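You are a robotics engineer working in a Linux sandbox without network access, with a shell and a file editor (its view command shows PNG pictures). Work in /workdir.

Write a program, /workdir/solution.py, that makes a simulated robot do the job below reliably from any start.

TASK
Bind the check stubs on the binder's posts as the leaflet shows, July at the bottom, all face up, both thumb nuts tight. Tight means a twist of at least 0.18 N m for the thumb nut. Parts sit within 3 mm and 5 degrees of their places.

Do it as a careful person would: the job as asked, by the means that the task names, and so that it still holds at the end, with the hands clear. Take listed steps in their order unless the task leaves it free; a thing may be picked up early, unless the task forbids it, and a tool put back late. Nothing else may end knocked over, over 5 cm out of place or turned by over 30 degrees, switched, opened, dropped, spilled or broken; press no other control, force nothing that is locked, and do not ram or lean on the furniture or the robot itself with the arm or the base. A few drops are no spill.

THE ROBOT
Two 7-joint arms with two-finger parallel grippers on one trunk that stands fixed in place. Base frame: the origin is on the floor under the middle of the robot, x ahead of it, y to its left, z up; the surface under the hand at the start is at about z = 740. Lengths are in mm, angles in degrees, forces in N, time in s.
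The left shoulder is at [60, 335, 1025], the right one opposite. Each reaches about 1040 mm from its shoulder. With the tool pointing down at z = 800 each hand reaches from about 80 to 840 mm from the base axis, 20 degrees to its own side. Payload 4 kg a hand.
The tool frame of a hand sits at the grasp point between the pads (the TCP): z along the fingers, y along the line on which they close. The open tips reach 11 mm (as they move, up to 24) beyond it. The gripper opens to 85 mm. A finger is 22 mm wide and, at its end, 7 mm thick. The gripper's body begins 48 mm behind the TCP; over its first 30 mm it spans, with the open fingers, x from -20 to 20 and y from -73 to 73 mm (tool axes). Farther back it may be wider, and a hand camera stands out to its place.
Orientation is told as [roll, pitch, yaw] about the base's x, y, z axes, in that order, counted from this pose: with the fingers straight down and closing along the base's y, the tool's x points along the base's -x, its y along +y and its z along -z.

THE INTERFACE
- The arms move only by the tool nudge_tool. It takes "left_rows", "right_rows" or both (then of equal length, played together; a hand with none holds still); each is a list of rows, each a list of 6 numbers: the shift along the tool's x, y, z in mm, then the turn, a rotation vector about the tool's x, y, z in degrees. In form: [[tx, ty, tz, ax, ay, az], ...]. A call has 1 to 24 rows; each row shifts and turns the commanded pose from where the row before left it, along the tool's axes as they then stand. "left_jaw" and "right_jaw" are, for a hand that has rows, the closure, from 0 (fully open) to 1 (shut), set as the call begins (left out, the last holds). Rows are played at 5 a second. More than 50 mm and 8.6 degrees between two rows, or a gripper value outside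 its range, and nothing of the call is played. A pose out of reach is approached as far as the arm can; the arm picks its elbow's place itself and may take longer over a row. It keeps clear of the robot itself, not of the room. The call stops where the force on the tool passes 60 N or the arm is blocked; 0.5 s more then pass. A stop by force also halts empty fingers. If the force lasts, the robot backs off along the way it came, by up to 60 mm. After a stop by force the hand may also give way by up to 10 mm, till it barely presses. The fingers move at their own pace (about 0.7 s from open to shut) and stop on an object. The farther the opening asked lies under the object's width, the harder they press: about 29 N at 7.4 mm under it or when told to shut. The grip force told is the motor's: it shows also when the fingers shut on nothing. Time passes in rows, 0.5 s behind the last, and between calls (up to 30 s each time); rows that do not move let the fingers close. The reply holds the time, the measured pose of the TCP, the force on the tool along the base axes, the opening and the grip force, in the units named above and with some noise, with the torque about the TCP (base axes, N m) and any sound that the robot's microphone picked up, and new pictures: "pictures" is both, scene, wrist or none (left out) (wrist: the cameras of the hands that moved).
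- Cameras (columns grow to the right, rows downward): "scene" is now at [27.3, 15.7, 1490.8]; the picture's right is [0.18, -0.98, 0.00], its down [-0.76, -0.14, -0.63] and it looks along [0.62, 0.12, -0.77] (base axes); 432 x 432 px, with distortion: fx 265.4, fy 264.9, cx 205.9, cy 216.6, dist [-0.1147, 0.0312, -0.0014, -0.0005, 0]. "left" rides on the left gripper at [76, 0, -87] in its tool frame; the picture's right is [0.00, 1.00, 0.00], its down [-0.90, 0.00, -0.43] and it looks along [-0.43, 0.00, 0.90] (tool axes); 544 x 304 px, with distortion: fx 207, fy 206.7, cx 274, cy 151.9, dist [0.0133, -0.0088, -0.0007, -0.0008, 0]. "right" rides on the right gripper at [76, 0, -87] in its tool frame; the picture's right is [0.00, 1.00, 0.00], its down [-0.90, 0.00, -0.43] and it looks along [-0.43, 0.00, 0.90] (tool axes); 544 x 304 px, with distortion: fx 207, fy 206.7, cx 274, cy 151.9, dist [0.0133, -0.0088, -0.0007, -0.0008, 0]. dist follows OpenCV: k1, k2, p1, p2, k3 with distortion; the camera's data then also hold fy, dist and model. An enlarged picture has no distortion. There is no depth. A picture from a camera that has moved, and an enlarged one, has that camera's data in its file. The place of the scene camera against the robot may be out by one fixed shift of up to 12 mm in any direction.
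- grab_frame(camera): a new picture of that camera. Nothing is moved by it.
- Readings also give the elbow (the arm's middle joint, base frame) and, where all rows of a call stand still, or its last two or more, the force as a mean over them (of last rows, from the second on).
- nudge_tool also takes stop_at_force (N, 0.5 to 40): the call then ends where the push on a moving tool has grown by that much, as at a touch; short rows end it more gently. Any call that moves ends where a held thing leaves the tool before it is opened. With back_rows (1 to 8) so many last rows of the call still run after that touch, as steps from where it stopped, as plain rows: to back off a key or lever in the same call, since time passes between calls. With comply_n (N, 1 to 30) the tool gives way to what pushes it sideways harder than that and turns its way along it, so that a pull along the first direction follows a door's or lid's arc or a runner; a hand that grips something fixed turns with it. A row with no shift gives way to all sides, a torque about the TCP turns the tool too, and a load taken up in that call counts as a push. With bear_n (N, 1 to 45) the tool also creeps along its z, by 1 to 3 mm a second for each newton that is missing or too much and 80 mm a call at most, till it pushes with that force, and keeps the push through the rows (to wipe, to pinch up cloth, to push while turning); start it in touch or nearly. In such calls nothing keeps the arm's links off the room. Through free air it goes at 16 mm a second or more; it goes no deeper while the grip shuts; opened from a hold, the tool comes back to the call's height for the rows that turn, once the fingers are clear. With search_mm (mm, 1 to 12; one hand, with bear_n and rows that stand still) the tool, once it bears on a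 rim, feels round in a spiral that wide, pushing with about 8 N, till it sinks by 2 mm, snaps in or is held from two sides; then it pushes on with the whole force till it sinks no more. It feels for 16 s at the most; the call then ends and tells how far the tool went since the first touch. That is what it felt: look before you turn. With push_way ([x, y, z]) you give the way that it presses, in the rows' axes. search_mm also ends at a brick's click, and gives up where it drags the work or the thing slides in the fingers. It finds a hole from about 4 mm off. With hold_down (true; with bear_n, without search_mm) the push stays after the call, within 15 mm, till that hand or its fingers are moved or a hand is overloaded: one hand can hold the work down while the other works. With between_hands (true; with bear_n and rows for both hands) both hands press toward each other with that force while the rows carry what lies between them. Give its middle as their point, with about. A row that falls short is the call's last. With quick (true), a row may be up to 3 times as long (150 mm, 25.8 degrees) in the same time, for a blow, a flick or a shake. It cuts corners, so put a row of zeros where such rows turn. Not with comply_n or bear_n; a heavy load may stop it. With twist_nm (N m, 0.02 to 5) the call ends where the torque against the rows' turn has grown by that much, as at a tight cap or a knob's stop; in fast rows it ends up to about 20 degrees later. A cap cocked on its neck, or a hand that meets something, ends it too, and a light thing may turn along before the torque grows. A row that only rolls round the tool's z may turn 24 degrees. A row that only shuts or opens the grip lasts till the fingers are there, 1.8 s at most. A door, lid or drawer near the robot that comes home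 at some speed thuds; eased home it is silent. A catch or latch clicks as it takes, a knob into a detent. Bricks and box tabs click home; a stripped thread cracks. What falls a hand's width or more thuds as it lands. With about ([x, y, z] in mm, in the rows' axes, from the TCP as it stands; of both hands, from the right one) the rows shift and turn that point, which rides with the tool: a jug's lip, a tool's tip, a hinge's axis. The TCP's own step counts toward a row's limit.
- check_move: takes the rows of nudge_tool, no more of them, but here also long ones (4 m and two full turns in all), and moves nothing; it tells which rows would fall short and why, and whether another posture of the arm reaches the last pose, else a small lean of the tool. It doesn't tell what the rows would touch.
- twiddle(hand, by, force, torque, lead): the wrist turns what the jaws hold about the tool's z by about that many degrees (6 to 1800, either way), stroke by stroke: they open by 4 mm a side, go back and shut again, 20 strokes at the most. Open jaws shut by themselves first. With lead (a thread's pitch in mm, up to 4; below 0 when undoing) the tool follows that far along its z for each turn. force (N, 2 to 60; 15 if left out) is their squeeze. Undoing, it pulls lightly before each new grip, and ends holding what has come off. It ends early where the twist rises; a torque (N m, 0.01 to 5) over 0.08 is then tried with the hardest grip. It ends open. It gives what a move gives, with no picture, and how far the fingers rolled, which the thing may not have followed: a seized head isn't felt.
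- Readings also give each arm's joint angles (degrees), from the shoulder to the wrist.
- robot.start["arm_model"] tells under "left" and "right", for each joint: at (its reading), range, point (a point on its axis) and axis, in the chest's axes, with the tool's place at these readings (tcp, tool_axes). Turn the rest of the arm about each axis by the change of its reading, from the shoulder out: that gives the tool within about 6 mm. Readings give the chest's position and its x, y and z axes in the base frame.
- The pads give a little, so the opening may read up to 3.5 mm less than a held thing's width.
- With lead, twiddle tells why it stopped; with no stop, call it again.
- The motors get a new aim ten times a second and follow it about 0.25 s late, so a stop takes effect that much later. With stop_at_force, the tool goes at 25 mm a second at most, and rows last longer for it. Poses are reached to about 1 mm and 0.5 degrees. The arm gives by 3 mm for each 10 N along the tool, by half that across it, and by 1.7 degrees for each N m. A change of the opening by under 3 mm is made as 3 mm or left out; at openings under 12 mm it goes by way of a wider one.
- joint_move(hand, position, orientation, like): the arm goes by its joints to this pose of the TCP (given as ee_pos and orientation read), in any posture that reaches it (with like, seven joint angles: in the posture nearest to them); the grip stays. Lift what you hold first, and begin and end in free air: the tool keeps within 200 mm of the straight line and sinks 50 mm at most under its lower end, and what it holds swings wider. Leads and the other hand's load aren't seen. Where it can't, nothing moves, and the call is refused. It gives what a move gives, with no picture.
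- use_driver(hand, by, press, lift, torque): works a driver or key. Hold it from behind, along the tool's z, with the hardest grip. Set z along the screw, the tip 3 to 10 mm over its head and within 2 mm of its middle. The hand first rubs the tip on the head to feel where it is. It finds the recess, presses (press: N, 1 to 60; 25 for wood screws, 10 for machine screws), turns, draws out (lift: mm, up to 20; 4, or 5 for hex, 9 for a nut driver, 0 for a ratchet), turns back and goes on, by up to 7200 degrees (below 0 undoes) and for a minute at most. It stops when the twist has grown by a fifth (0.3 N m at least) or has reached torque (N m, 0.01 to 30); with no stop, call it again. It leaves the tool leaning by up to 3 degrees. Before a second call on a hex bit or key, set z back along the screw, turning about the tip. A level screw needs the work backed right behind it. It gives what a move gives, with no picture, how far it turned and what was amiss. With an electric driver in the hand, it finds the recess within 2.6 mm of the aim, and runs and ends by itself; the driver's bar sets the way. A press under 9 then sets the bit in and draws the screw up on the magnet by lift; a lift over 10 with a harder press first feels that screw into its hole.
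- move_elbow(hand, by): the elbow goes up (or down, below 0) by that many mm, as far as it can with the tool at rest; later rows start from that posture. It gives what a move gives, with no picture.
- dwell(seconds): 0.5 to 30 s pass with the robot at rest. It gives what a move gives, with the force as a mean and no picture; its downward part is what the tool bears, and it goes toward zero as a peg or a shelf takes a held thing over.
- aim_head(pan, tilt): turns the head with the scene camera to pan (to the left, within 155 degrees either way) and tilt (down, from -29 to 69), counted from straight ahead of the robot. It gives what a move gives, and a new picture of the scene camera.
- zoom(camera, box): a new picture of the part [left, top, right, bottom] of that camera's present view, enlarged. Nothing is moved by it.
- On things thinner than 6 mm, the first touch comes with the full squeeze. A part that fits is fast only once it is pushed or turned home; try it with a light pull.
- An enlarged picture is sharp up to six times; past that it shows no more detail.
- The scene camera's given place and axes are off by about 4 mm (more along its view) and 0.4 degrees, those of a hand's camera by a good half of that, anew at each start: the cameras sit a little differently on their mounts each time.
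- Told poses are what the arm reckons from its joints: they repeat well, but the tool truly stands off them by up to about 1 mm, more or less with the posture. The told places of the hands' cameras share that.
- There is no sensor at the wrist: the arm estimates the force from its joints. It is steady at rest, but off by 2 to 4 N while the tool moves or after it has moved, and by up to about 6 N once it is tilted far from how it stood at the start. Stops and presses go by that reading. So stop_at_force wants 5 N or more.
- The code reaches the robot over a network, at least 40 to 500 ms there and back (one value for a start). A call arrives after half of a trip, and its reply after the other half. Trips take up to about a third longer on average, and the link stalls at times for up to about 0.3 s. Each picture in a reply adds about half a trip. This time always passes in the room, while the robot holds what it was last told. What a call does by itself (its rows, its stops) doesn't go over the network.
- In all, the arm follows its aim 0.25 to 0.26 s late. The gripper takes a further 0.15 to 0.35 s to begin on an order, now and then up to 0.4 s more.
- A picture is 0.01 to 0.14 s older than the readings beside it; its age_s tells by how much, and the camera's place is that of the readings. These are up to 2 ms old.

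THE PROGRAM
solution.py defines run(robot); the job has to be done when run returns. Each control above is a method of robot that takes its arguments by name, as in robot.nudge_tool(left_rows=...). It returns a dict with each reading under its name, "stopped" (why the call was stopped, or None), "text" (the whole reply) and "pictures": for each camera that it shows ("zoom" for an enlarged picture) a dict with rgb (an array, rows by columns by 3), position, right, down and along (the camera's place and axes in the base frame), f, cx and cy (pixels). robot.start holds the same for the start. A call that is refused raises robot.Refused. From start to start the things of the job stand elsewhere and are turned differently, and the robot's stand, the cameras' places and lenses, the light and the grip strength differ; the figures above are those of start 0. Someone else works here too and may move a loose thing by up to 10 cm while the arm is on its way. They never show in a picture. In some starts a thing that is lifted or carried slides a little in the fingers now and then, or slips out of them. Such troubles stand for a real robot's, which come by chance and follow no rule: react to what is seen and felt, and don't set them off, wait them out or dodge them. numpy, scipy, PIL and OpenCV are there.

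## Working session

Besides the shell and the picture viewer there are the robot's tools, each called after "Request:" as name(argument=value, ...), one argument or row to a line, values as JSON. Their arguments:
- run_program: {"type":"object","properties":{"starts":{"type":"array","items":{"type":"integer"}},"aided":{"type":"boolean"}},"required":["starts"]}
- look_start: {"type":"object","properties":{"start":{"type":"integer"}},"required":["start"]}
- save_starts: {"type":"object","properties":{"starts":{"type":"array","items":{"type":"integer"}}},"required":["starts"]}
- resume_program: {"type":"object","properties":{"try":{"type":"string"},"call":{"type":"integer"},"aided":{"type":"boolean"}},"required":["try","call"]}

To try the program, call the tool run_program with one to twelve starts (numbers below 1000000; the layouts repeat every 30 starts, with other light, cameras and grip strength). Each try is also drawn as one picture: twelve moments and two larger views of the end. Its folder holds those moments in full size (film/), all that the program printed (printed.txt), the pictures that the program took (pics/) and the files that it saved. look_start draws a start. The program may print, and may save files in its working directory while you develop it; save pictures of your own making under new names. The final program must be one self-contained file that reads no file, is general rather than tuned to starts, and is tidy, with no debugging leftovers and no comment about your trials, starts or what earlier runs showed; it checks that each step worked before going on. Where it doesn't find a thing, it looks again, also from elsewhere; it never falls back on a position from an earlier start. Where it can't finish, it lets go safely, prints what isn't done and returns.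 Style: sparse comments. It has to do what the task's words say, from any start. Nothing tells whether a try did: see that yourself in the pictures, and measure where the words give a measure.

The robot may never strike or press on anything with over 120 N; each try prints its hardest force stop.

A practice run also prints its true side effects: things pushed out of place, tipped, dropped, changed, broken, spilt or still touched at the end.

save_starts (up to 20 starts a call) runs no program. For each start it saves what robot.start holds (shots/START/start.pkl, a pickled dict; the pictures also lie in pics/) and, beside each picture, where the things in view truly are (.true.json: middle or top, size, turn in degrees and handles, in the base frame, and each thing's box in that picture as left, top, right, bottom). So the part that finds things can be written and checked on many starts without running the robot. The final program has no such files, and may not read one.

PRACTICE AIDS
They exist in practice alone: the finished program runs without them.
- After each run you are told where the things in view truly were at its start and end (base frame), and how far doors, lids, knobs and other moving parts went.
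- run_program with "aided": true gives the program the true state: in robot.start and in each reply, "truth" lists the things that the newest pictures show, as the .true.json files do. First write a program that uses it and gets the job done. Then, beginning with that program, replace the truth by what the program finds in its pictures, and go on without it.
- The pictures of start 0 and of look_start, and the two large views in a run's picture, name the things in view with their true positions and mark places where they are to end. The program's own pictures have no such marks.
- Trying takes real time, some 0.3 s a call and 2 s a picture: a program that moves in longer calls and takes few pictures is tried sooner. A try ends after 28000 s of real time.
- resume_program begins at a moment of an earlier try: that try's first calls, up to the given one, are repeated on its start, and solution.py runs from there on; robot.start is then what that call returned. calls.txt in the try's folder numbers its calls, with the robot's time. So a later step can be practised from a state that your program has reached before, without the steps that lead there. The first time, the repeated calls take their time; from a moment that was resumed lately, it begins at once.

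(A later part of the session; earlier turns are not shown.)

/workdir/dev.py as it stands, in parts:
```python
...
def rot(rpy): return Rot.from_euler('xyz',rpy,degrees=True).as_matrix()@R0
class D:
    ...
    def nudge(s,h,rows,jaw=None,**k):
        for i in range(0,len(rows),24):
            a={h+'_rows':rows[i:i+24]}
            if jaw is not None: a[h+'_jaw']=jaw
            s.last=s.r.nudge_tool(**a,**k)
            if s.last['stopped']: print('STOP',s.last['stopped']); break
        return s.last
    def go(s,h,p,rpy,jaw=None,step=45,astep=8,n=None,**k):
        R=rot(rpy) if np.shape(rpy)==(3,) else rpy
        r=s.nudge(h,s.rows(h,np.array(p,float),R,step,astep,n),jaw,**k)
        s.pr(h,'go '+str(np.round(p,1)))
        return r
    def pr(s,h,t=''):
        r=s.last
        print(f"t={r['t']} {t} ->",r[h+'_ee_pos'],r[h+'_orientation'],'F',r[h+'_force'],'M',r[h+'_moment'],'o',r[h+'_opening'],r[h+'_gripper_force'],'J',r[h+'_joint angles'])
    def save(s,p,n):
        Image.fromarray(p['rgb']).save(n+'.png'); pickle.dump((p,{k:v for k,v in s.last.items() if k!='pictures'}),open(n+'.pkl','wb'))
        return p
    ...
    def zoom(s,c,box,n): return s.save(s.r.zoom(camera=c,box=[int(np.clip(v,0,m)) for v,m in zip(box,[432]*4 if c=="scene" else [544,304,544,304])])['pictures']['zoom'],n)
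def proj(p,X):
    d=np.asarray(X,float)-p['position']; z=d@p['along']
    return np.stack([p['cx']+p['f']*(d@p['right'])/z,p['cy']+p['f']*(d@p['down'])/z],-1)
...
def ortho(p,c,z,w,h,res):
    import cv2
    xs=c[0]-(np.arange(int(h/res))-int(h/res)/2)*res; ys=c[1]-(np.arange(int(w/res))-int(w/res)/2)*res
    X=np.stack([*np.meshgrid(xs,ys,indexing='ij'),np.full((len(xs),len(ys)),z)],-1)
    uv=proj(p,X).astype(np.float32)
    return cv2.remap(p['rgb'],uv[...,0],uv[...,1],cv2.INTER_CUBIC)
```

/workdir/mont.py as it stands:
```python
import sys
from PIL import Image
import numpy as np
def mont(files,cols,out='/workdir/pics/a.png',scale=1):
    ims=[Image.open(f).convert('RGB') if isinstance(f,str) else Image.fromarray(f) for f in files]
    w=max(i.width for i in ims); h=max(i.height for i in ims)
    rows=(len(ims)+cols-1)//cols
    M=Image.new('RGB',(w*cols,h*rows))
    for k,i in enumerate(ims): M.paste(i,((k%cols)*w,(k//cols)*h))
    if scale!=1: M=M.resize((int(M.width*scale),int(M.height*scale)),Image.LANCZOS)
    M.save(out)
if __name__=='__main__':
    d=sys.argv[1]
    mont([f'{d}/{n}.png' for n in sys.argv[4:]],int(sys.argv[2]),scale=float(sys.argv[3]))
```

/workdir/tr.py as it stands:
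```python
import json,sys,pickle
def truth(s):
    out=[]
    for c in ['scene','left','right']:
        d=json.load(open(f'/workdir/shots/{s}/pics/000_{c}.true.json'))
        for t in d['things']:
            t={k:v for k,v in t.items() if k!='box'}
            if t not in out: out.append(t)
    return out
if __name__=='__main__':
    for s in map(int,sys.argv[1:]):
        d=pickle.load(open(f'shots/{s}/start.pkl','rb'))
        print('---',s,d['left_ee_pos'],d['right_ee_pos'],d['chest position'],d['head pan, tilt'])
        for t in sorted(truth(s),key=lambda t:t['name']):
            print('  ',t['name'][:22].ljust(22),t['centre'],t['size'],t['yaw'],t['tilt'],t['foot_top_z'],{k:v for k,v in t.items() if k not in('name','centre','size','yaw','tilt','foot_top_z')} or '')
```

View /workdir/pics/a.png

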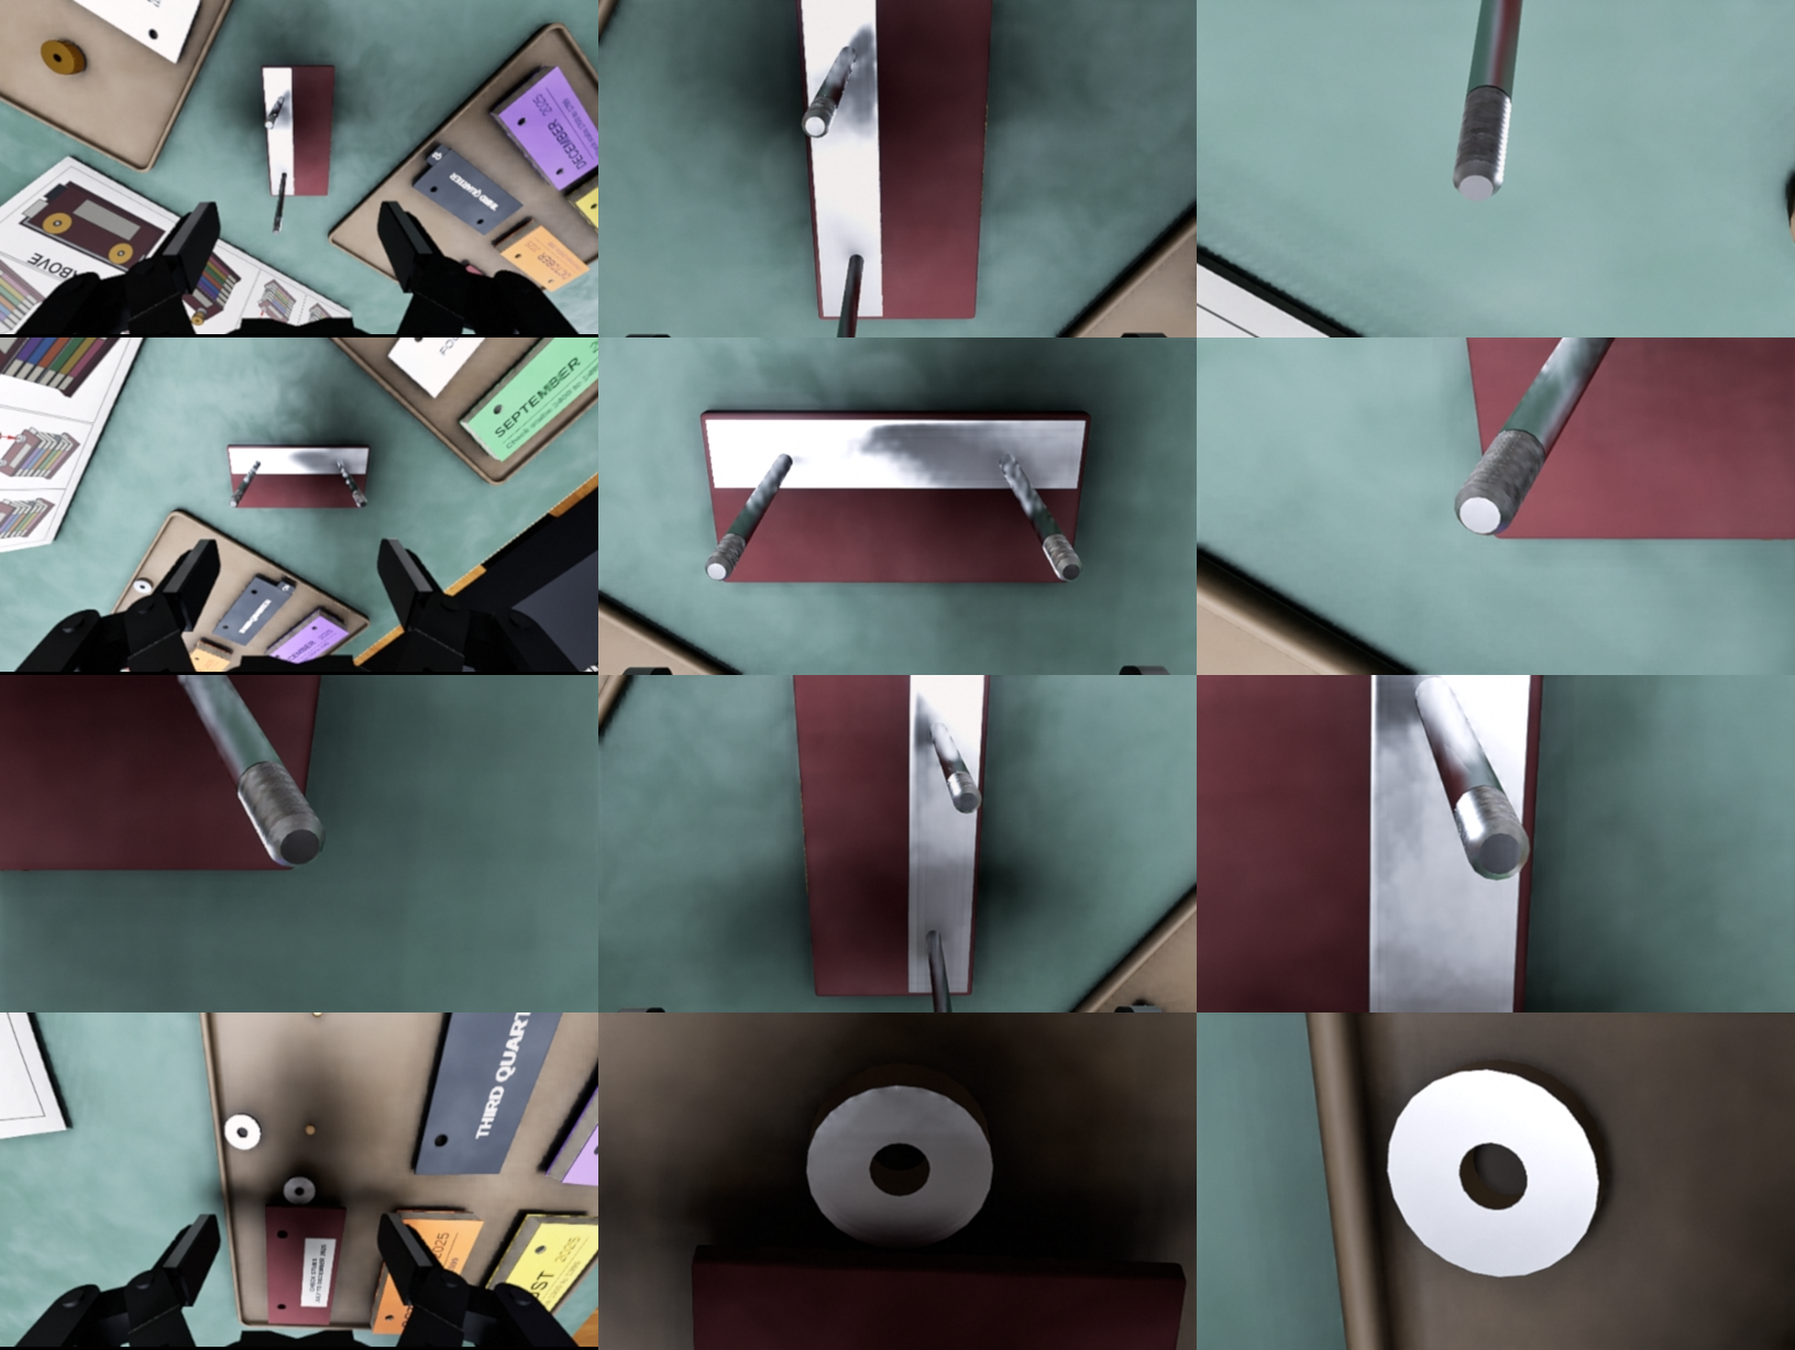

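View /workdir/runs/006_start2/film.png

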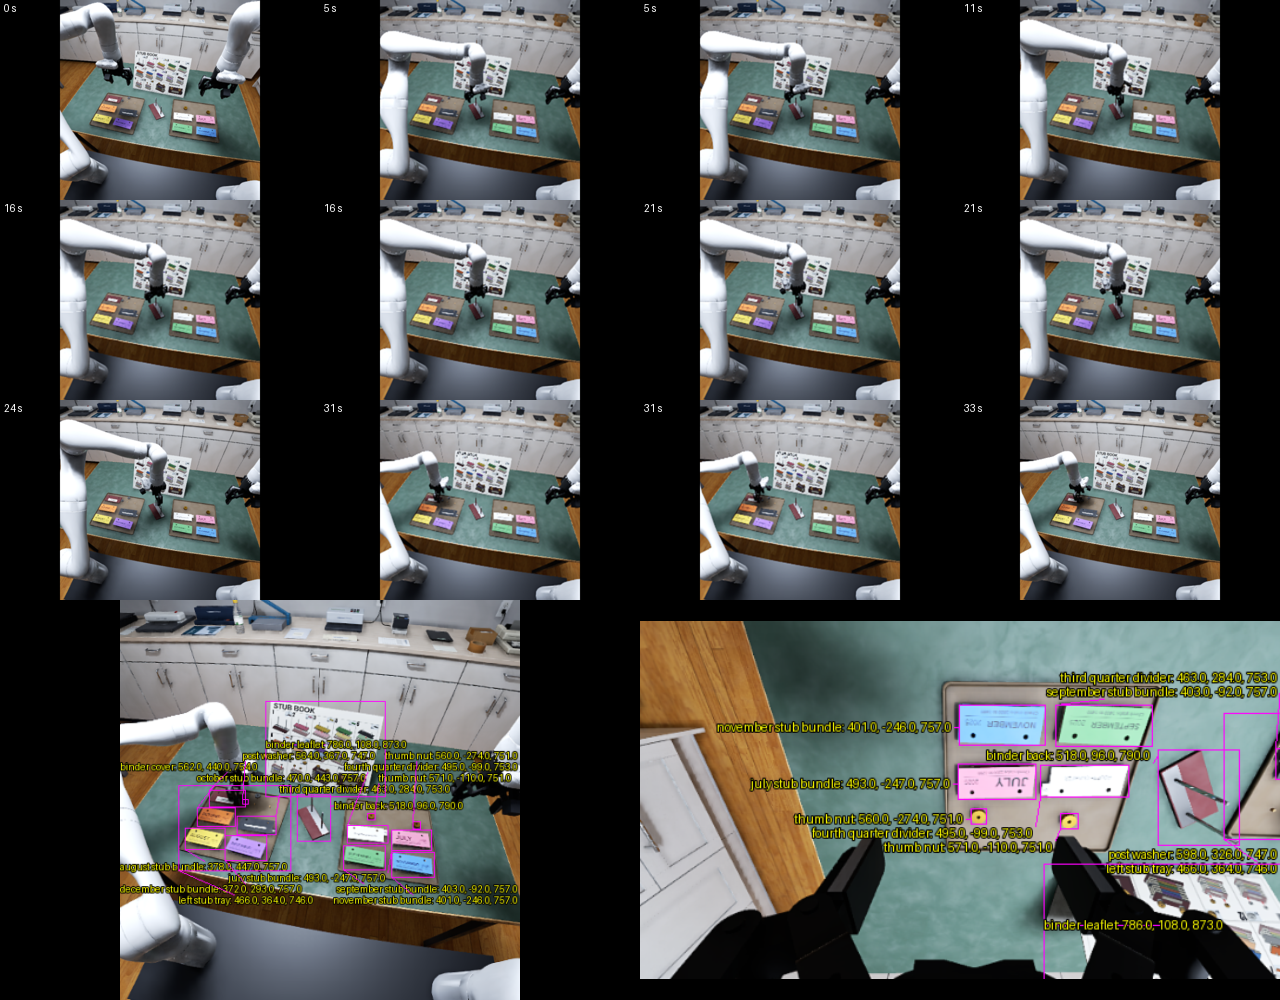

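```bash
cd /workdir; cat > m1.py <<'E'
from dev import *
import cv2
from mont import mont
def L(n): return pickle.load(open(n+'.pkl','rb'))[0]
def grid(im,res,step=10):
    im=im.copy(); h,w=im.shape[:2]
    for k in range(-20,21):
        x=int(round(w/2+k*step/res)); y=int(round(h/2+k*step/res))
        if 0<=x<w: im[:,x]=im[:,x]*0.6+np.array([0,100,100])*(1 if k else 0)+np.array([100,0,0])*(0 if k else 1)
        if 0<=y<h: im[y]=im[y]*0.6+np.array([0,100,100])*(1 if k else 0)+np.array([100,0,0])*(0 if k else 1)
    return im
if __name__=='__main__':
    a='runs/005_start2/'; b='runs/006_start2/'
    p=L(a+'july_z'); im=ortho(p,[493,-247],763,150,80,0.1)
    g=im.astype(float).sum(2)
    m=((im[...,0].astype(int)-im[...,1])>30).astype(np.uint8)
    cs,h=cv2.findContours(m,cv2.RETR_CCOMP,cv2.CHAIN_APPROX_NONE)
    for c in cs:
        if len(c)>150:
            r=cv2.minAreaRect(c); print(np.round(np.array(r[0])*.1,2),np.round(np.array(r[1])*.1,2),round(r[2],1),round(cv2.contourArea(c)*.01/(r[1][0]*r[1][1]*.01),2))
    ims=[grid(ortho(L(a+'july_hole'),[508,-207],763,30,30,0.05),0.05,2),
    grid(ortho(L(a+'nut_z'),[560,-274],758,30,30,0.05),0.05,2),
    grid(ortho(L(b+'w_z2'),[598,326],750,30,30,0.05),0.05,2)]
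    an=np.radians(-145); u=np.array([np.cos(an),np.sin(an)]); v=np.array([-np.sin(an),np.cos(an)]); c=np.array([518,96.])
    for n,sg in [('tip10',-1),('tip11',1),('tip00',-1)]:
        ims.append(grid(ortho(L(b+n),c+sg*40*u+15*v,840,30,30,0.05),0.05,2))
    mont(ims,3)
E
python3 m1.py; python3 - <<'E'
import sys; sys.path.insert(0,'/workdir')
from tr import truth
for s in range(30):
    T=truth(s)
    l=[t for t in T if 'leaflet' in t['name']]
    if l: print(s,l,[t['centre'] for t in T if 'back' in t['name']])
E
```

```text
[30.55 70.6 ] [0.49 8.5 ] 88.4 0.6
[109.61  43.34] [6.33 3.55] 86.4 0.8
[72.13 41.99] [ 55.38 123.69] 88.6 0.98
[50.35 60.3 ] [3.5 3.6] 0.0 0.59
[22.27 60.47] [4.93 4.37] 87.7 0.51
[26.95 60.2 ] [3.5 5. ] 0.0 0.57
[38.45 59.95] [3.3 4.9] 0.0 0.54
[54.45 59.6 ] [3.5 4.8] 0.0 0.55
[67.76 59.41] [2.82 4.64] 1.8 0.52
[103.69  43.37] [7.14 4.3 ] 89.0 0.24
[109.68  43.26] [7.33 4.87] 84.8 0.81
[115.5  43.1] [4.4 7.2] 0.0 0.28
[121.44  43.06] [7.29 4.67] 87.9 0.35
[25.25 43.6 ] [10.3 15.6] 0.0 0.46
[39.87 43.3 ] [15.42 13.29] 88.9 0.48
[54.92 42.88] [15.21 11.23] 88.3 0.37
[66.88 42.52] [15.15 12.91] 88.1 0.33
[32.1  26.35] [7.28 7.14] 45.0 0.78
[111.25  24.6 ] [7.42 7.42] 45.0 0.79
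27 [{'name': 'binder leaflet', 'centre': [784.0, 99.0, 873.0], 'size': [420.0, 193.0, 265.0], 'yaw': -96.0, 'tilt': 0, 'foot_top_z': [740.0, 1005.0]}] [[493.0, 54.0, 790.0]]
```

View /workdir/pics/a.png

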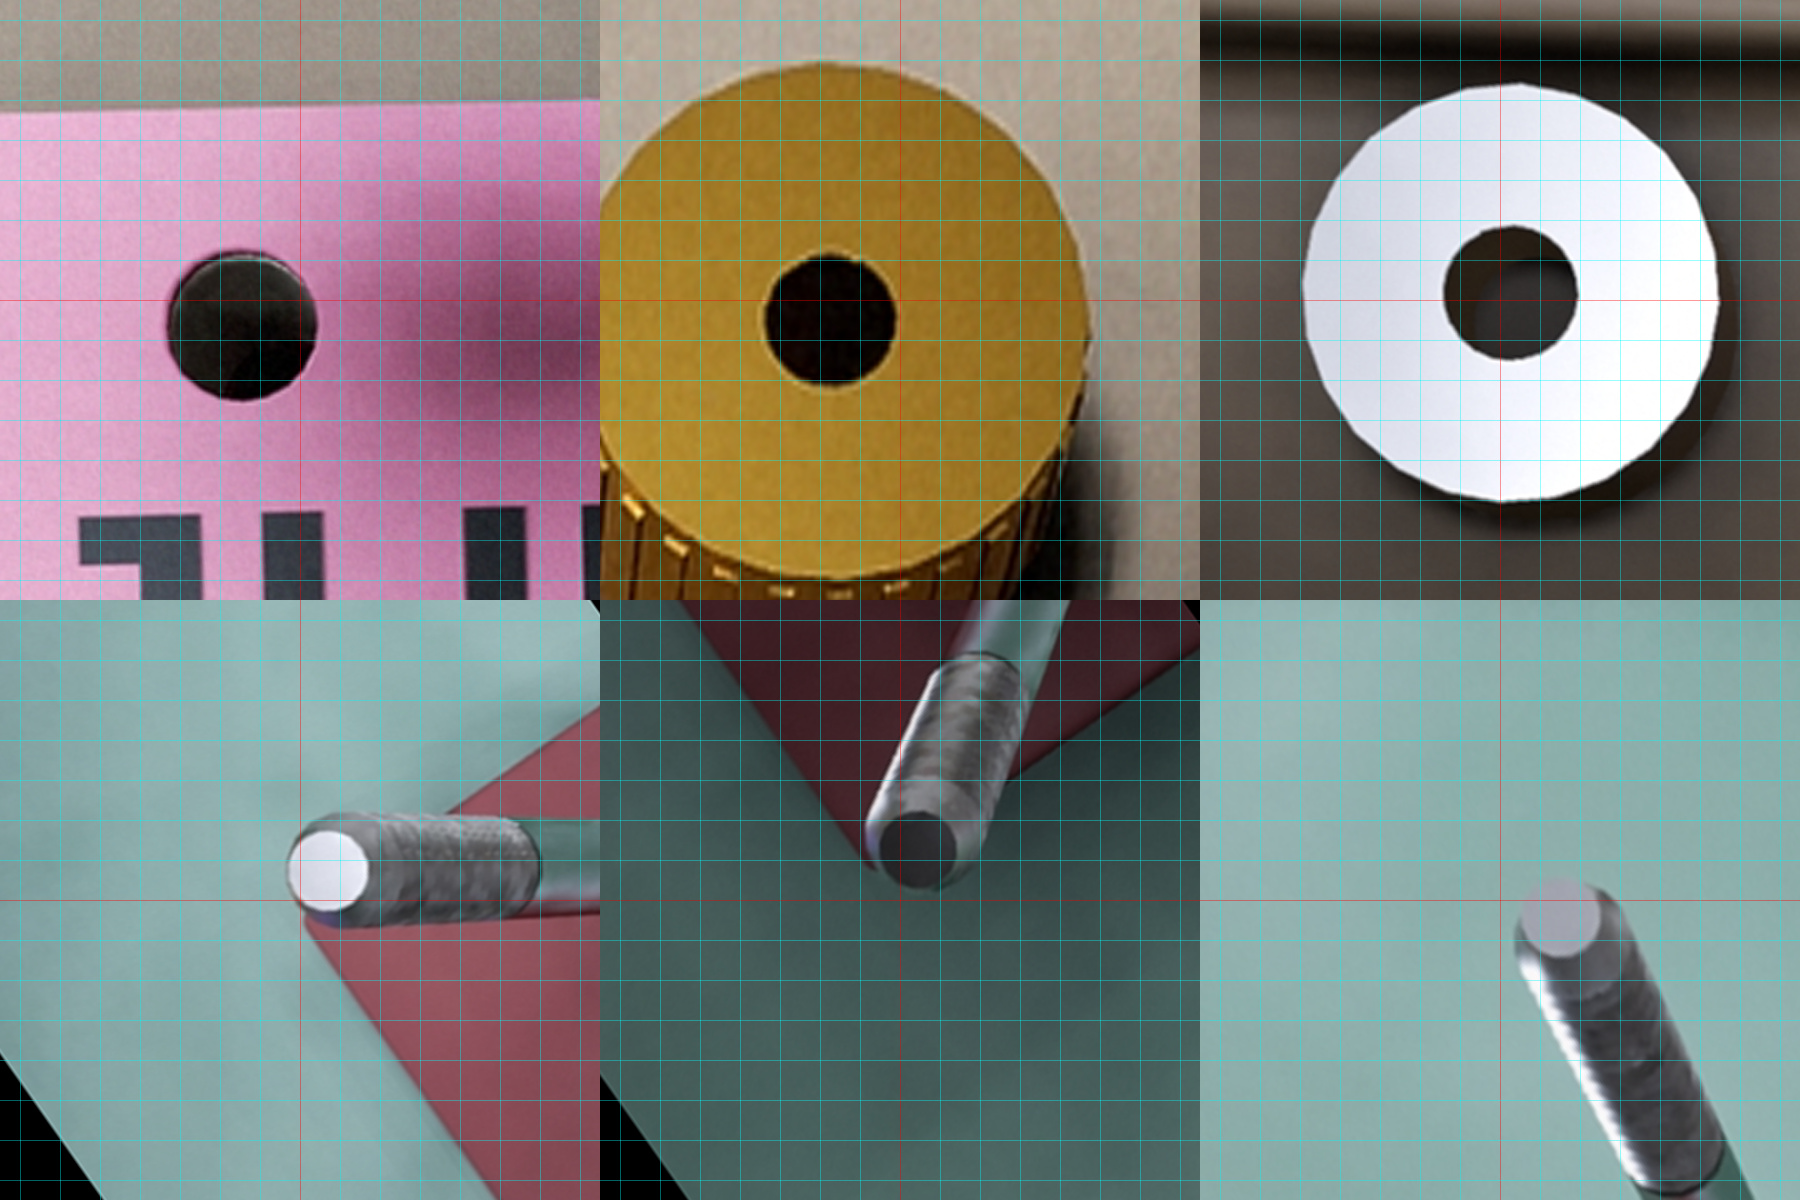

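```bash
cd /workdir
python3 - <<'E'
import pickle, numpy as np
from dev import *
from mont import mont
import cv2
ims=[]
for s in range(30):
    d=pickle.load(open(f'shots/{s}/start.pkl','rb'))
    print(s,np.round(d['left_joint angles']).astype(int),np.round(d['right_joint angles']).astype(int),np.round(d['left_ee_pos']).astype(int),np.round(d['right_ee_pos']).astype(int))
    p=d['pictures']['scene']
    xs=950-np.arange(0,700,3.2); ys=600-np.arange(0,1200,3.2)
    X=np.stack([*np.meshgrid(xs,ys,indexing='ij'),np.full((len(xs),len(ys)),750)],-1)-p['position']
    c=np.stack([X@p['right'],X@p['down'],X@p['along']],-1).reshape(-1,3)
    uv=cv2.projectPoints(c,np.zeros(3),np.zeros(3),np.array([[p['f'],0,p['cx']],[0,p['fy'],p['cy']],[0,0,1]]),p['dist'])[0].reshape(len(xs),len(ys),2).astype(np.float32)
    im=cv2.remap(p['rgb'],uv[...,0],uv[...,1],cv2.INTER_CUBIC); cv2.putText(im,str(s),(3,210),0,.6,(255,255,0),2); ims.append(im)
mont(ims,5)
E
```

```text
0 [  1  13 -28  79   6  90 151] [-22  18 -62  81  16  90 142] [ 424  177 1124] [ 419 -190 1118]
1 [ 14  21 -25  76   9  85 142] [-49  38 -90  93  38  88 137] [ 449   99 1080] [ 446 -312 1041]
2 [136 -47  80  92  46  96 126] [-11  17 -46  86  12  82 145] [ 466  281 1044] [ 426 -172 1077]
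3 [  6  19 -31  84  10  80 143] [-21  19 -60  86  17  84 141] [ 440  132 1059] [ 421 -184 1082]
4 [ 18  23 -21  77   8  82 140] [-38  34 -82  81  34  93 140] [ 452   80 1058] [ 470 -274 1090]
5 [-19  22 -62  87  20  83 137] [-42  33 -83  85  33  90 141] [ 427  171 1068] [ 460 -289 1074]
6 [ 40  20  -7  84   2  76 133] [  22   12   55   87  -10   86 -147] [ 376   18 1037] [ 417 -468 1103]
7 [-19  28 -50  85  22  77 147] [-23  33 -61  85  29  79 140] [ 493  228 1022] [ 496 -221 1018]
8 [ 15  20 -23  72   8  90 144] [  39   25   74   80  -24   92 -147] [ 446  109 1111] [ 477 -389 1103]
9 [ -6  15 -37  88   9  79 148] [-37  20 -75  89  19  86 142] [ 424  177 1066] [ 404 -218 1095]
10 [ -6  17 -39  88  11  78 146] [-33  33 -72  86  32  84 140] [ 427  168 1057] [ 480 -256 1043]
11 [-12  29 -48  77  21  83 145] [-37  33 -74  90  32  81 141] [ 507  194 1048] [ 470 -274 1027]
12 [  1  16 -33  76   9  90 147] [  2  20 -37  83  12  80 141] [ 432  157 1122] [ 440 -132 1059]
13 [ 32  22 -21  80   8  79 128] [  42   20   66   83  -18   88 -157] [ 376    7 1051] [ 468 -357 1098]
14 [  1  18 -36  79  11  86 144] [ -2  21 -42  85  14  80 140] [ 436  145 1096] [ 438 -140 1056]
15 [ 23  38 -20  42  13 102 144] [  15   21   56   79  -17   89 -141] [ 541   49 1115] [ 459 -492 1102]
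16 [ 23  24 -16  79   7  78 141] [  23   28   59   86  -24   80 -143] [ 454   71 1033] [ 499 -438 1029]
17 [-13  10 -38  86   6  86 155] [ -6  19 -43  84  13  82 142] [ 407  214 1106] [ 433 -155 1072]
18 [ 17  22 -21  75   8  85 142] [-34  28 -68  84  26  85 147] [ 451   92 1080] [ 473 -269 1066]
19 [  7  22 -33  83  12  79 140] [-33  33 -72  86  31  84 140] [ 445  116 1048] [ 480 -256 1040]
20 [ -4  15 -36  84   9  84 148] [-27  31 -64  84  28  82 142] [ 425  175 1088] [ 488 -237 1038]
21 [  6  20 -32  79  11  84 142] [-43  34 -81  90  34  85 140] [ 443  123 1078] [ 460 -290 1042]
22 [ 22  26 -20  79   9  76 138] [   3   27   42   82  -18   77 -140] [ 456   57 1021] [ 496 -518 1017]
23 [ 19  23 -21  72   8  87 141] [-43  32 -81  87  32  88 142] [ 453   81 1089] [ 459 -291 1064]
24 [ 25  24 -16  67   6  90 141] [118 -38  77  95  37  94 139] [ 455   62 1103] [ 422 -342 1074]
25 [ 16  22 -22  79   8  81 142] [-35  33 -74  86  32  85 140] [ 450   98 1060] [ 476 -262 1046]
26 [ -3  10 -27  89   4  82 156] [-16  31 -55  77  25  85 142] [ 410  207 1088] [ 506 -199 1053]
27 [  1  31 -36  73  18  82 145] [-33  29 -69  83  27  86 145] [ 522  150 1036] [ 476 -264 1070]
28 [ 16  22 -23  80   8  80 142] [-41  18 -77  88  18  88 144] [ 450   95 1051] [ 399 -228 1106]
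29 [ 13  36 -31  60  18  88 140] [  14   20   48   92  -15   75 -144] [ 538   75 1048] [ 456 -475 1025]
```

View /workdir/pics/a.png

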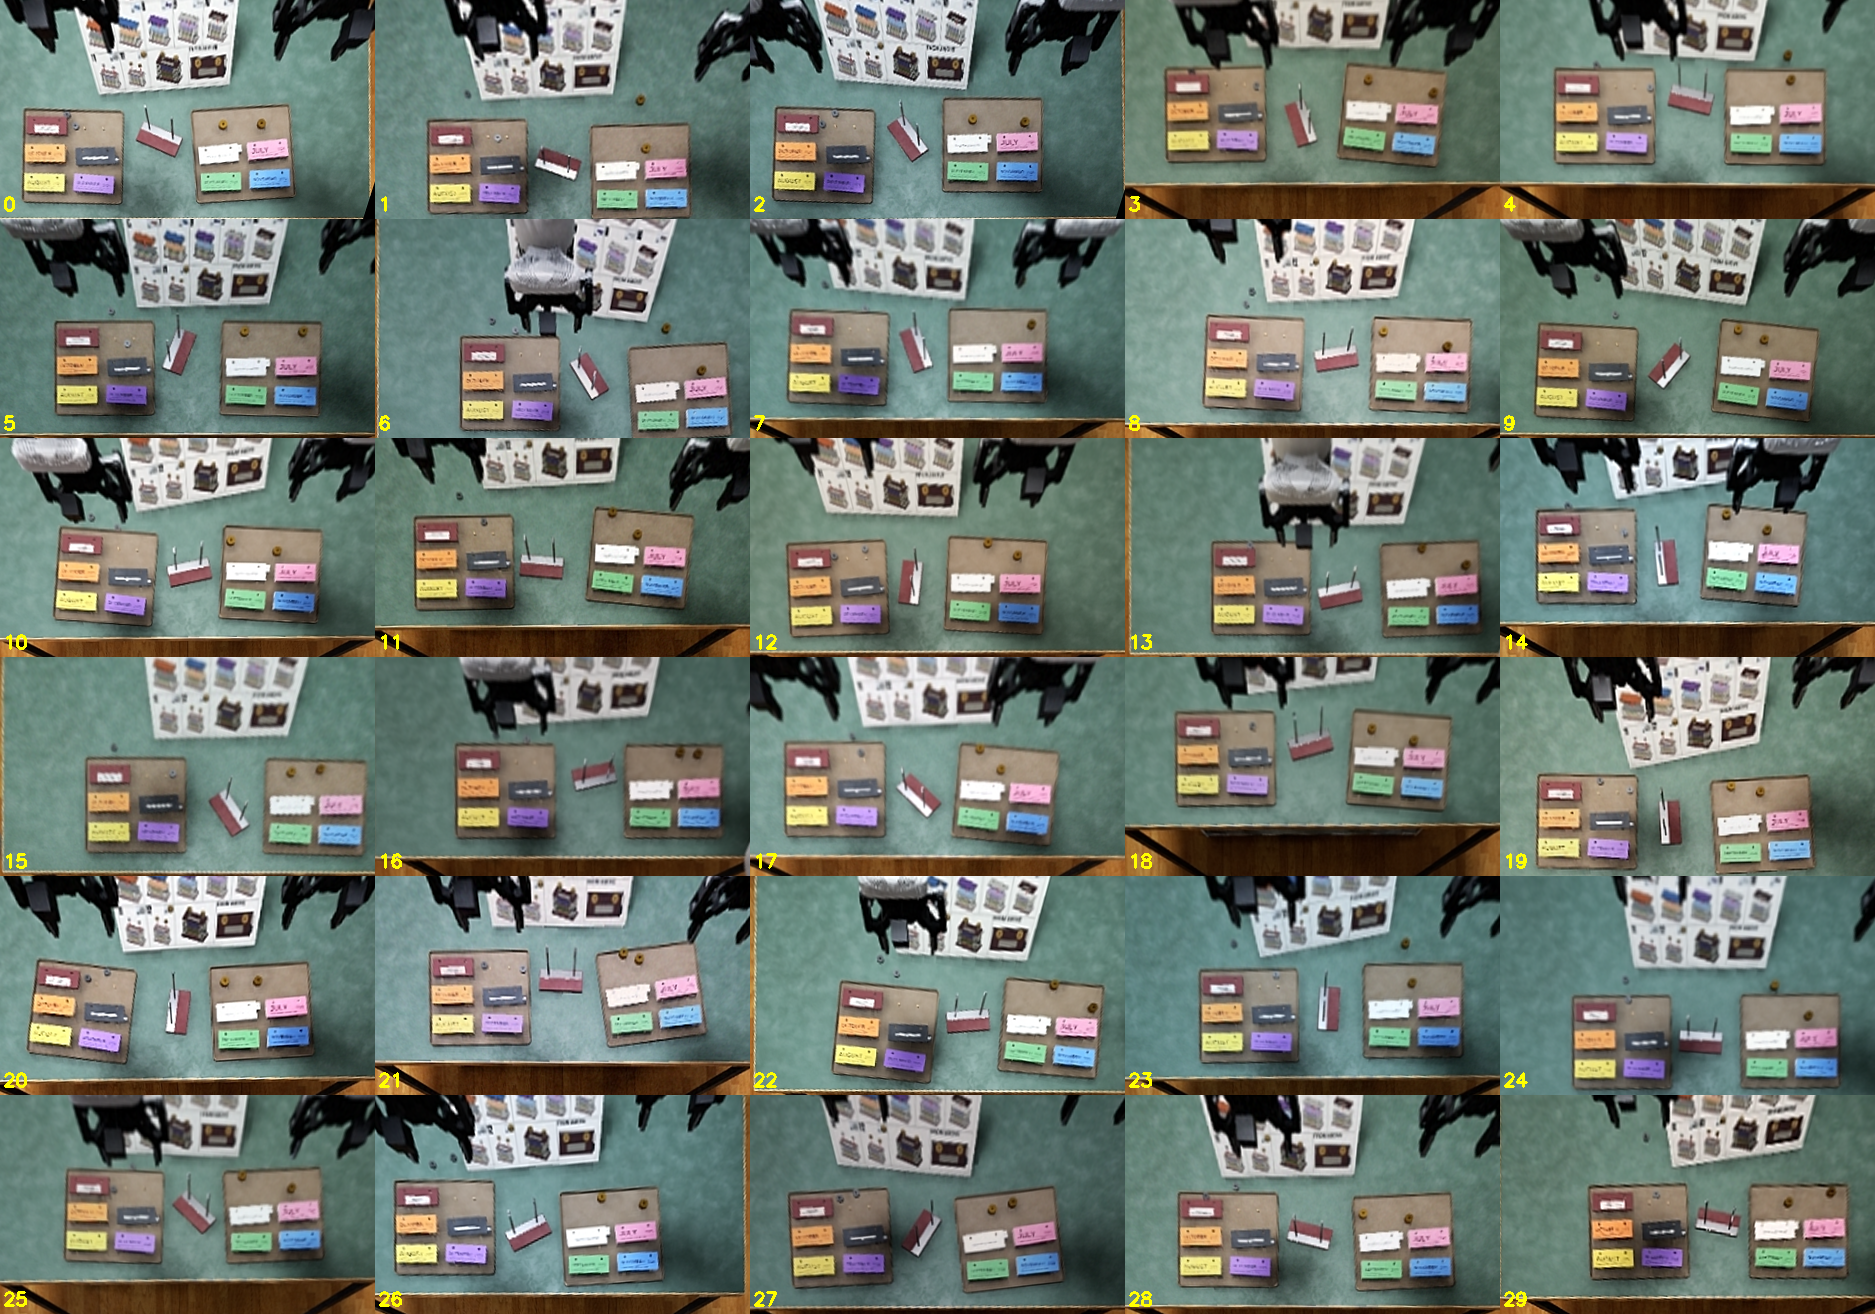

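```bash
cd /workdir; python3 - <<'E'
import pickle, numpy as np
from dev import *
for s in range(0,30,5):
    d=pickle.load(open(f'shots/{s}/start.pkl','rb'))
    for h in ['left','right']:
        p=d['pictures'][h]; R=rot(d[h+'_orientation'])
        print(s,h,np.round(R.T@(p['position']-d[h+'_ee_pos']),1),np.round(R.T@p['along'],3),np.round(R.T@p['right'],3),p['f'],p['cx'],p['cy'],end=' | ')
    print()
E
cat > solution.py <<'E'
import sys; sys.path.insert(0,'/workdir')
from dev import *
def run(robot):
    d=D(robot)
    for h,s,like in (('left',1,[-10,25,-40,85,20,80,50]),('right',-1,[-10,25,-40,85,20,80,50])):
        r=robot.joint_move(hand=h,position=[400,s*420,1080],orientation=[0,0,90*s],like=like); d.last=r; d.pr(h,'jm'); 
    print(r['text'])
    r=robot.zoom(camera='left',box=[100,100,200,200]); print(r.keys(), r['text'])
    r=robot.grab_frame(camera='left'); print(r.keys())
    h='right'
    print(robot.check_move(right_rows=[[0,-500,0,0,0,0],[0,0,0,0,0,-100]]))
    d.go(h,[518,96,900],[0,0,-90])
    for i in range(3):
        d.last=robot.dwell(seconds=0.5); d.pr(h,'dwell')
    for dx in [0.3,0.3,0.3,-0.3,-0.3,-0.3,1,-1]:
        d.nudge(h,[[dx,0,0,0,0,0]]); d.pr(h,f'dx{dx}')
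    for dx in [0.3,0.3,-0.3,-0.3]:
        d.nudge(h,[[0,dx,0,0,0,0]]); d.pr(h,f'dy{dx}')
    for dx in [0.3,0.3,-0.3,-0.3]:
        d.nudge(h,[[0,0,0,0,0,dx]]); d.pr(h,f'az{dx}')
    d.nudge(h,[[0,0,-10,0,0,0]]*9); d.pr(h,f'up')
    d.nudge(h,[[0,0,10,0,0,0]]*9); d.pr(h,f'down')
    d.nudge(h,[[0,0,0,0,0,0]]*3); d.pr(h,f'still')
E
```

```text
0 left [ 76.2  -0.  -85.6] [-0.433  0.001  0.902] [ 0.     1.    -0.001] 207.0 274.0 151.9 | 0 right [ 75.4  -0.8 -86.4] [-0.433 -0.     0.902] [-0.001  1.    -0.001] 207.0 274.0 151.9 | 
5 left [ 74.8   0.  -85.5] [-0.43  -0.     0.903] [0. 1. 0.] 207.0 274.0 151.9 | 5 right [ 76.1   1.  -86.1] [-0.431 -0.     0.902] [0.001 1.    0.001] 207.0 274.0 151.9 | 
10 left [ 74.8   0.1 -85.5] [-0.43   0.002  0.903] [ 0.002  1.    -0.001] 207.0 274.0 151.9 | 10 right [ 76.6   0.8 -86.3] [-0.432  0.001  0.902] [ 0.001  1.    -0.001] 207.0 274.0 151.9 | 
15 left [ 75.8  -0.5 -85.9] [-0.43  -0.001  0.903] [0.001 1.    0.002] 207.0 274.0 151.9 | 15 right [ 74.7   0.1 -86.4] [-0.429 -0.001  0.903] [0.001 1.    0.002] 207.0 274.0 151.9 | 
20 left [ 76.6   0.1 -85.5] [-0.432 -0.002  0.902] [-0.     1.     0.002] 207.0 274.0 151.9 | 20 right [ 75.4  -0.7 -86.2] [-0.431 -0.003  0.902] [-0.001  1.     0.003] 207.0 274.0 151.9 | 
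25 left [ 76.    0.6 -86.1] [-0.431  0.     0.902] [-0.001  1.    -0.001] 207.0 274.0 151.9 | 25 right [ 76.4  -0.4 -86.6] [-0.432 -0.     0.902] [-0.002  1.    -0.001] 207.0 274.0 151.9 | 
```

Request:
run_program(
  starts=[2],
)

```text
start 2: the program ran to its end; ended at 44 s after 28 calls; force stops 0; side effects: none; picture: runs/007_start2/film.png
truly, at the start (base frame, mm): binder back middle [518.0, 96.0, 790.0], turned -145.0 degrees; july stub bundle middle [493.0, -247.0, 757.0], turned -89.0 degrees; august stub bundle middle [378.0, 447.0, 757.0], turned -92.0 degrees; september stub bundle middle [403.0, -92.0, 757.0], turned -93.0 degrees; third quarter divider middle [463.0, 284.0, 753.0], turned -89.0 degrees; october stub bundle middle [470.0, 443.0, 757.0], turned -91.0 degrees; november stub bundle middle [401.0, -246.0, 757.0], turned -92.0 degrees; december stub bundle middle [372.0, 293.0, 757.0], turned -95.0 degrees; fourth quarter divider middle [495.0, -99.0, 753.0], turned -89.0 degrees; binder cover middle [562.0, 440.0, 754.0], turned -92.0 degrees; post washer middle [564.0, 367.0, 747.0], turned -88.0 degrees; post washer middle [598.0, 326.0, 747.0], turned -63.0 degrees; thumb nut middle [571.0, -110.0, 751.0], turned 71.0 degrees; thumb nut middle [560.0, -274.0, 751.0], turned -88.0 degrees; left stub tray middle [466.0, 364.0, 746.0], turned -92.0 degrees; right stub tray middle [494.0, -173.0, 746.0], turned -91.0 degrees
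truly, at the end (base frame, mm): binder back middle [518.0, 96.0, 790.0], turned -145.0 degrees; july stub bundle middle [493.0, -247.0, 757.0], turned -89.0 degrees; august stub bundle middle [378.0, 447.0, 757.0], turned -92.0 degrees; september stub bundle middle [403.0, -92.0, 757.0], turned -93.0 degrees; third quarter divider middle [463.0, 284.0, 753.0], turned -89.0 degrees; october stub bundle middle [470.0, 443.0, 757.0], turned -91.0 degrees; november stub bundle middle [401.0, -246.0, 757.0], turned -92.0 degrees; december stub bundle middle [372.0, 293.0, 757.0], turned -95.0 degrees; fourth quarter divider middle [495.0, -99.0, 753.0], turned -89.0 degrees; binder cover middle [562.0, 440.0, 754.0], turned -92.0 degrees; post washer middle [564.0, 367.0, 747.0], turned -88.0 degrees; post washer middle [598.0, 326.0, 747.0], turned -63.0 degrees; thumb nut middle [571.0, -110.0, 751.0], turned 71.0 degrees; thumb nut middle [560.0, -274.0, 751.0], turned -88.0 degrees; binder leaflet middle [786.0, 108.0, 873.0], turned -95.0 degrees; right stub tray middle [494.0, -173.0, 746.0], turned -91.0 degrees
, 30.5, 78.8, 31.1]
t=25.2 dx-0.3 -> [519.4, 96.8, 898.1] [-0.2, 0.0, -90.1] F [-2.4, -2.6, 2.0] M [0.39, -0.44, -0.01] o 85.2 0.0 J [28.7, 55.5, -37.4, 54.0, 30.5, 78.8, 31.1]
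t=26.2 dx-0.3 -> [519.6, 96.0, 898.4] [-0.2, 0.0, -90.1] F [-2.5, -1.7, 1.8] M [0.27, -0.42, 0.03] o 85.2 0.0 J [28.6, 55.4, -37.4, 54.2, 30.5, 78.7, 31.2]
t=27.2 dx-0.3 -> [519.5, 96.1, 898.3] [-0.2, 0.0, -90.1] F [-2.7, -1.4, 2.0] M [0.23, -0.46, 0.03] o 85.2 0.1 J [28.6, 55.4, -37.4, 54.2, 30.5, 78.7, 31.2]
t=28.2 dx1 -> [519.4, 97.0, 898.3] [-0.2, 0.0, -90.1] F [-1.8, -0.5, 0.8] M [0.1, -0.34, 0.03] o 85.2 0.1 J [28.8, 55.5, -37.4, 54.0, 30.5, 78.8, 31.1]
t=29.2 dx-1 -> [519.7, 95.8, 898.0] [-0.2, 0.0, -90.1] F [-0.3, -0.5, 1.6] M [0.05, -0.1, 0.02] o 85.2 0.1 J [28.6, 55.4, -37.4, 54.2, 30.5, 78.7, 31.2]
t=30.2 dy0.3 -> [519.6, 95.9, 898.0] [-0.2, 0.0, -90.1] F [-0.2, -0.4, 1.4] M [0.03, -0.08, 0.02] o 85.2 0.0 J [28.6, 55.4, -37.4, 54.2, 30.5, 78.7, 31.2]
t=31.2 dy0.3 -> [519.5, 95.9, 898.0] [-0.2, 0.0, -90.1] F [-0.3, -0.5, 1.5] M [0.04, -0.1, 0.02] o 85.2 0.0 J [28.6, 55.4, -37.4, 54.2, 30.5, 78.7, 31.2]
t=32.2 dy-0.3 -> [519.5, 95.9, 898.0] [-0.2, 0.0, -90.1] F [-0.4, -0.5, 1.4] M [0.05, -0.11, 0.03] o 85.2 0.2 J [28.6, 55.4, -37.4, 54.2, 30.5, 78.7, 31.2]
t=33.2 dy-0.3 -> [519.5, 95.9, 898.0] [-0.2, 0.0, -90.1] F [-0.5, -0.5, 1.4] M [0.05, -0.12, 0.02] o 85.2 0.0 J [28.6, 55.4, -37.4, 54.2, 30.5, 78.7, 31.2]
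t=34.2 az0.3 -> [519.5, 95.9, 897.9] [-0.2, 0.0, -90.6] F [-0.4, 0.8, -0.3] M [-0.14, -0.1, 0.05] o 85.2 0.0 J [28.7, 55.4, -37.3, 54.2, 30.4, 78.6, 30.7]
t=35.2 az0.3 -> [519.6, 95.9, 898.1] [-0.2, 0.0, -90.6] F [-0.4, 0.7, -0.1] M [-0.13, -0.1, 0.05] o 85.2 0.1 J [28.7, 55.4, -37.3, 54.2, 30.4, 78.6, 30.7]
t=36.2 az-0.3 -> [519.5, 95.9, 898.0] [-0.2, 0.0, -90.6] F [-0.5, 0.6, -0.2] M [-0.11, -0.11, 0.04] o 85.2 0.1 J [28.7, 55.4, -37.3, 54.2, 30.4, 78.6, 30.7]
t=37.2 az-0.3 -> [519.5, 95.9, 898.2] [-0.2, 0.0, -90.1] F [-2.2, -0.5, 0.6] M [0.05, -0.34, 0.04] o 85.2 0.1 J [28.6, 55.4, -37.4, 54.2, 30.5, 78.7, 31.2]
t=39.8 up -> [519.6, 95.9, 988.7] [-0.2, 0.0, -90.1] F [-1.6, -0.6, -0.7] M [0.08, -0.27, 0.05] o 85.2 0.1 J [30.6, 52.5, -39.3, 42.3, 30.1, 92.1, 34.1]
t=42.4 down -> [519.3, 95.7, 898.0] [-0.2, -0.1, -90.1] F [-1.7, 0.0, 0.3] M [-0.02, -0.25, 0.12] o 85.2 0.0 J [28.5, 55.5, -37.8, 54.2, 30.8, 78.8, 31.0]
t=43.8 still -> [519.3, 95.7, 898.3] [-0.2, 0.0, -90.1] F [-1.3, -0.9, 1.5] M [0.11, -0.18, 0.1] o 85.2 0.0 J [28.5, 55.4, -37.8, 54.3, 30.8, 78.7, 31.0]
```

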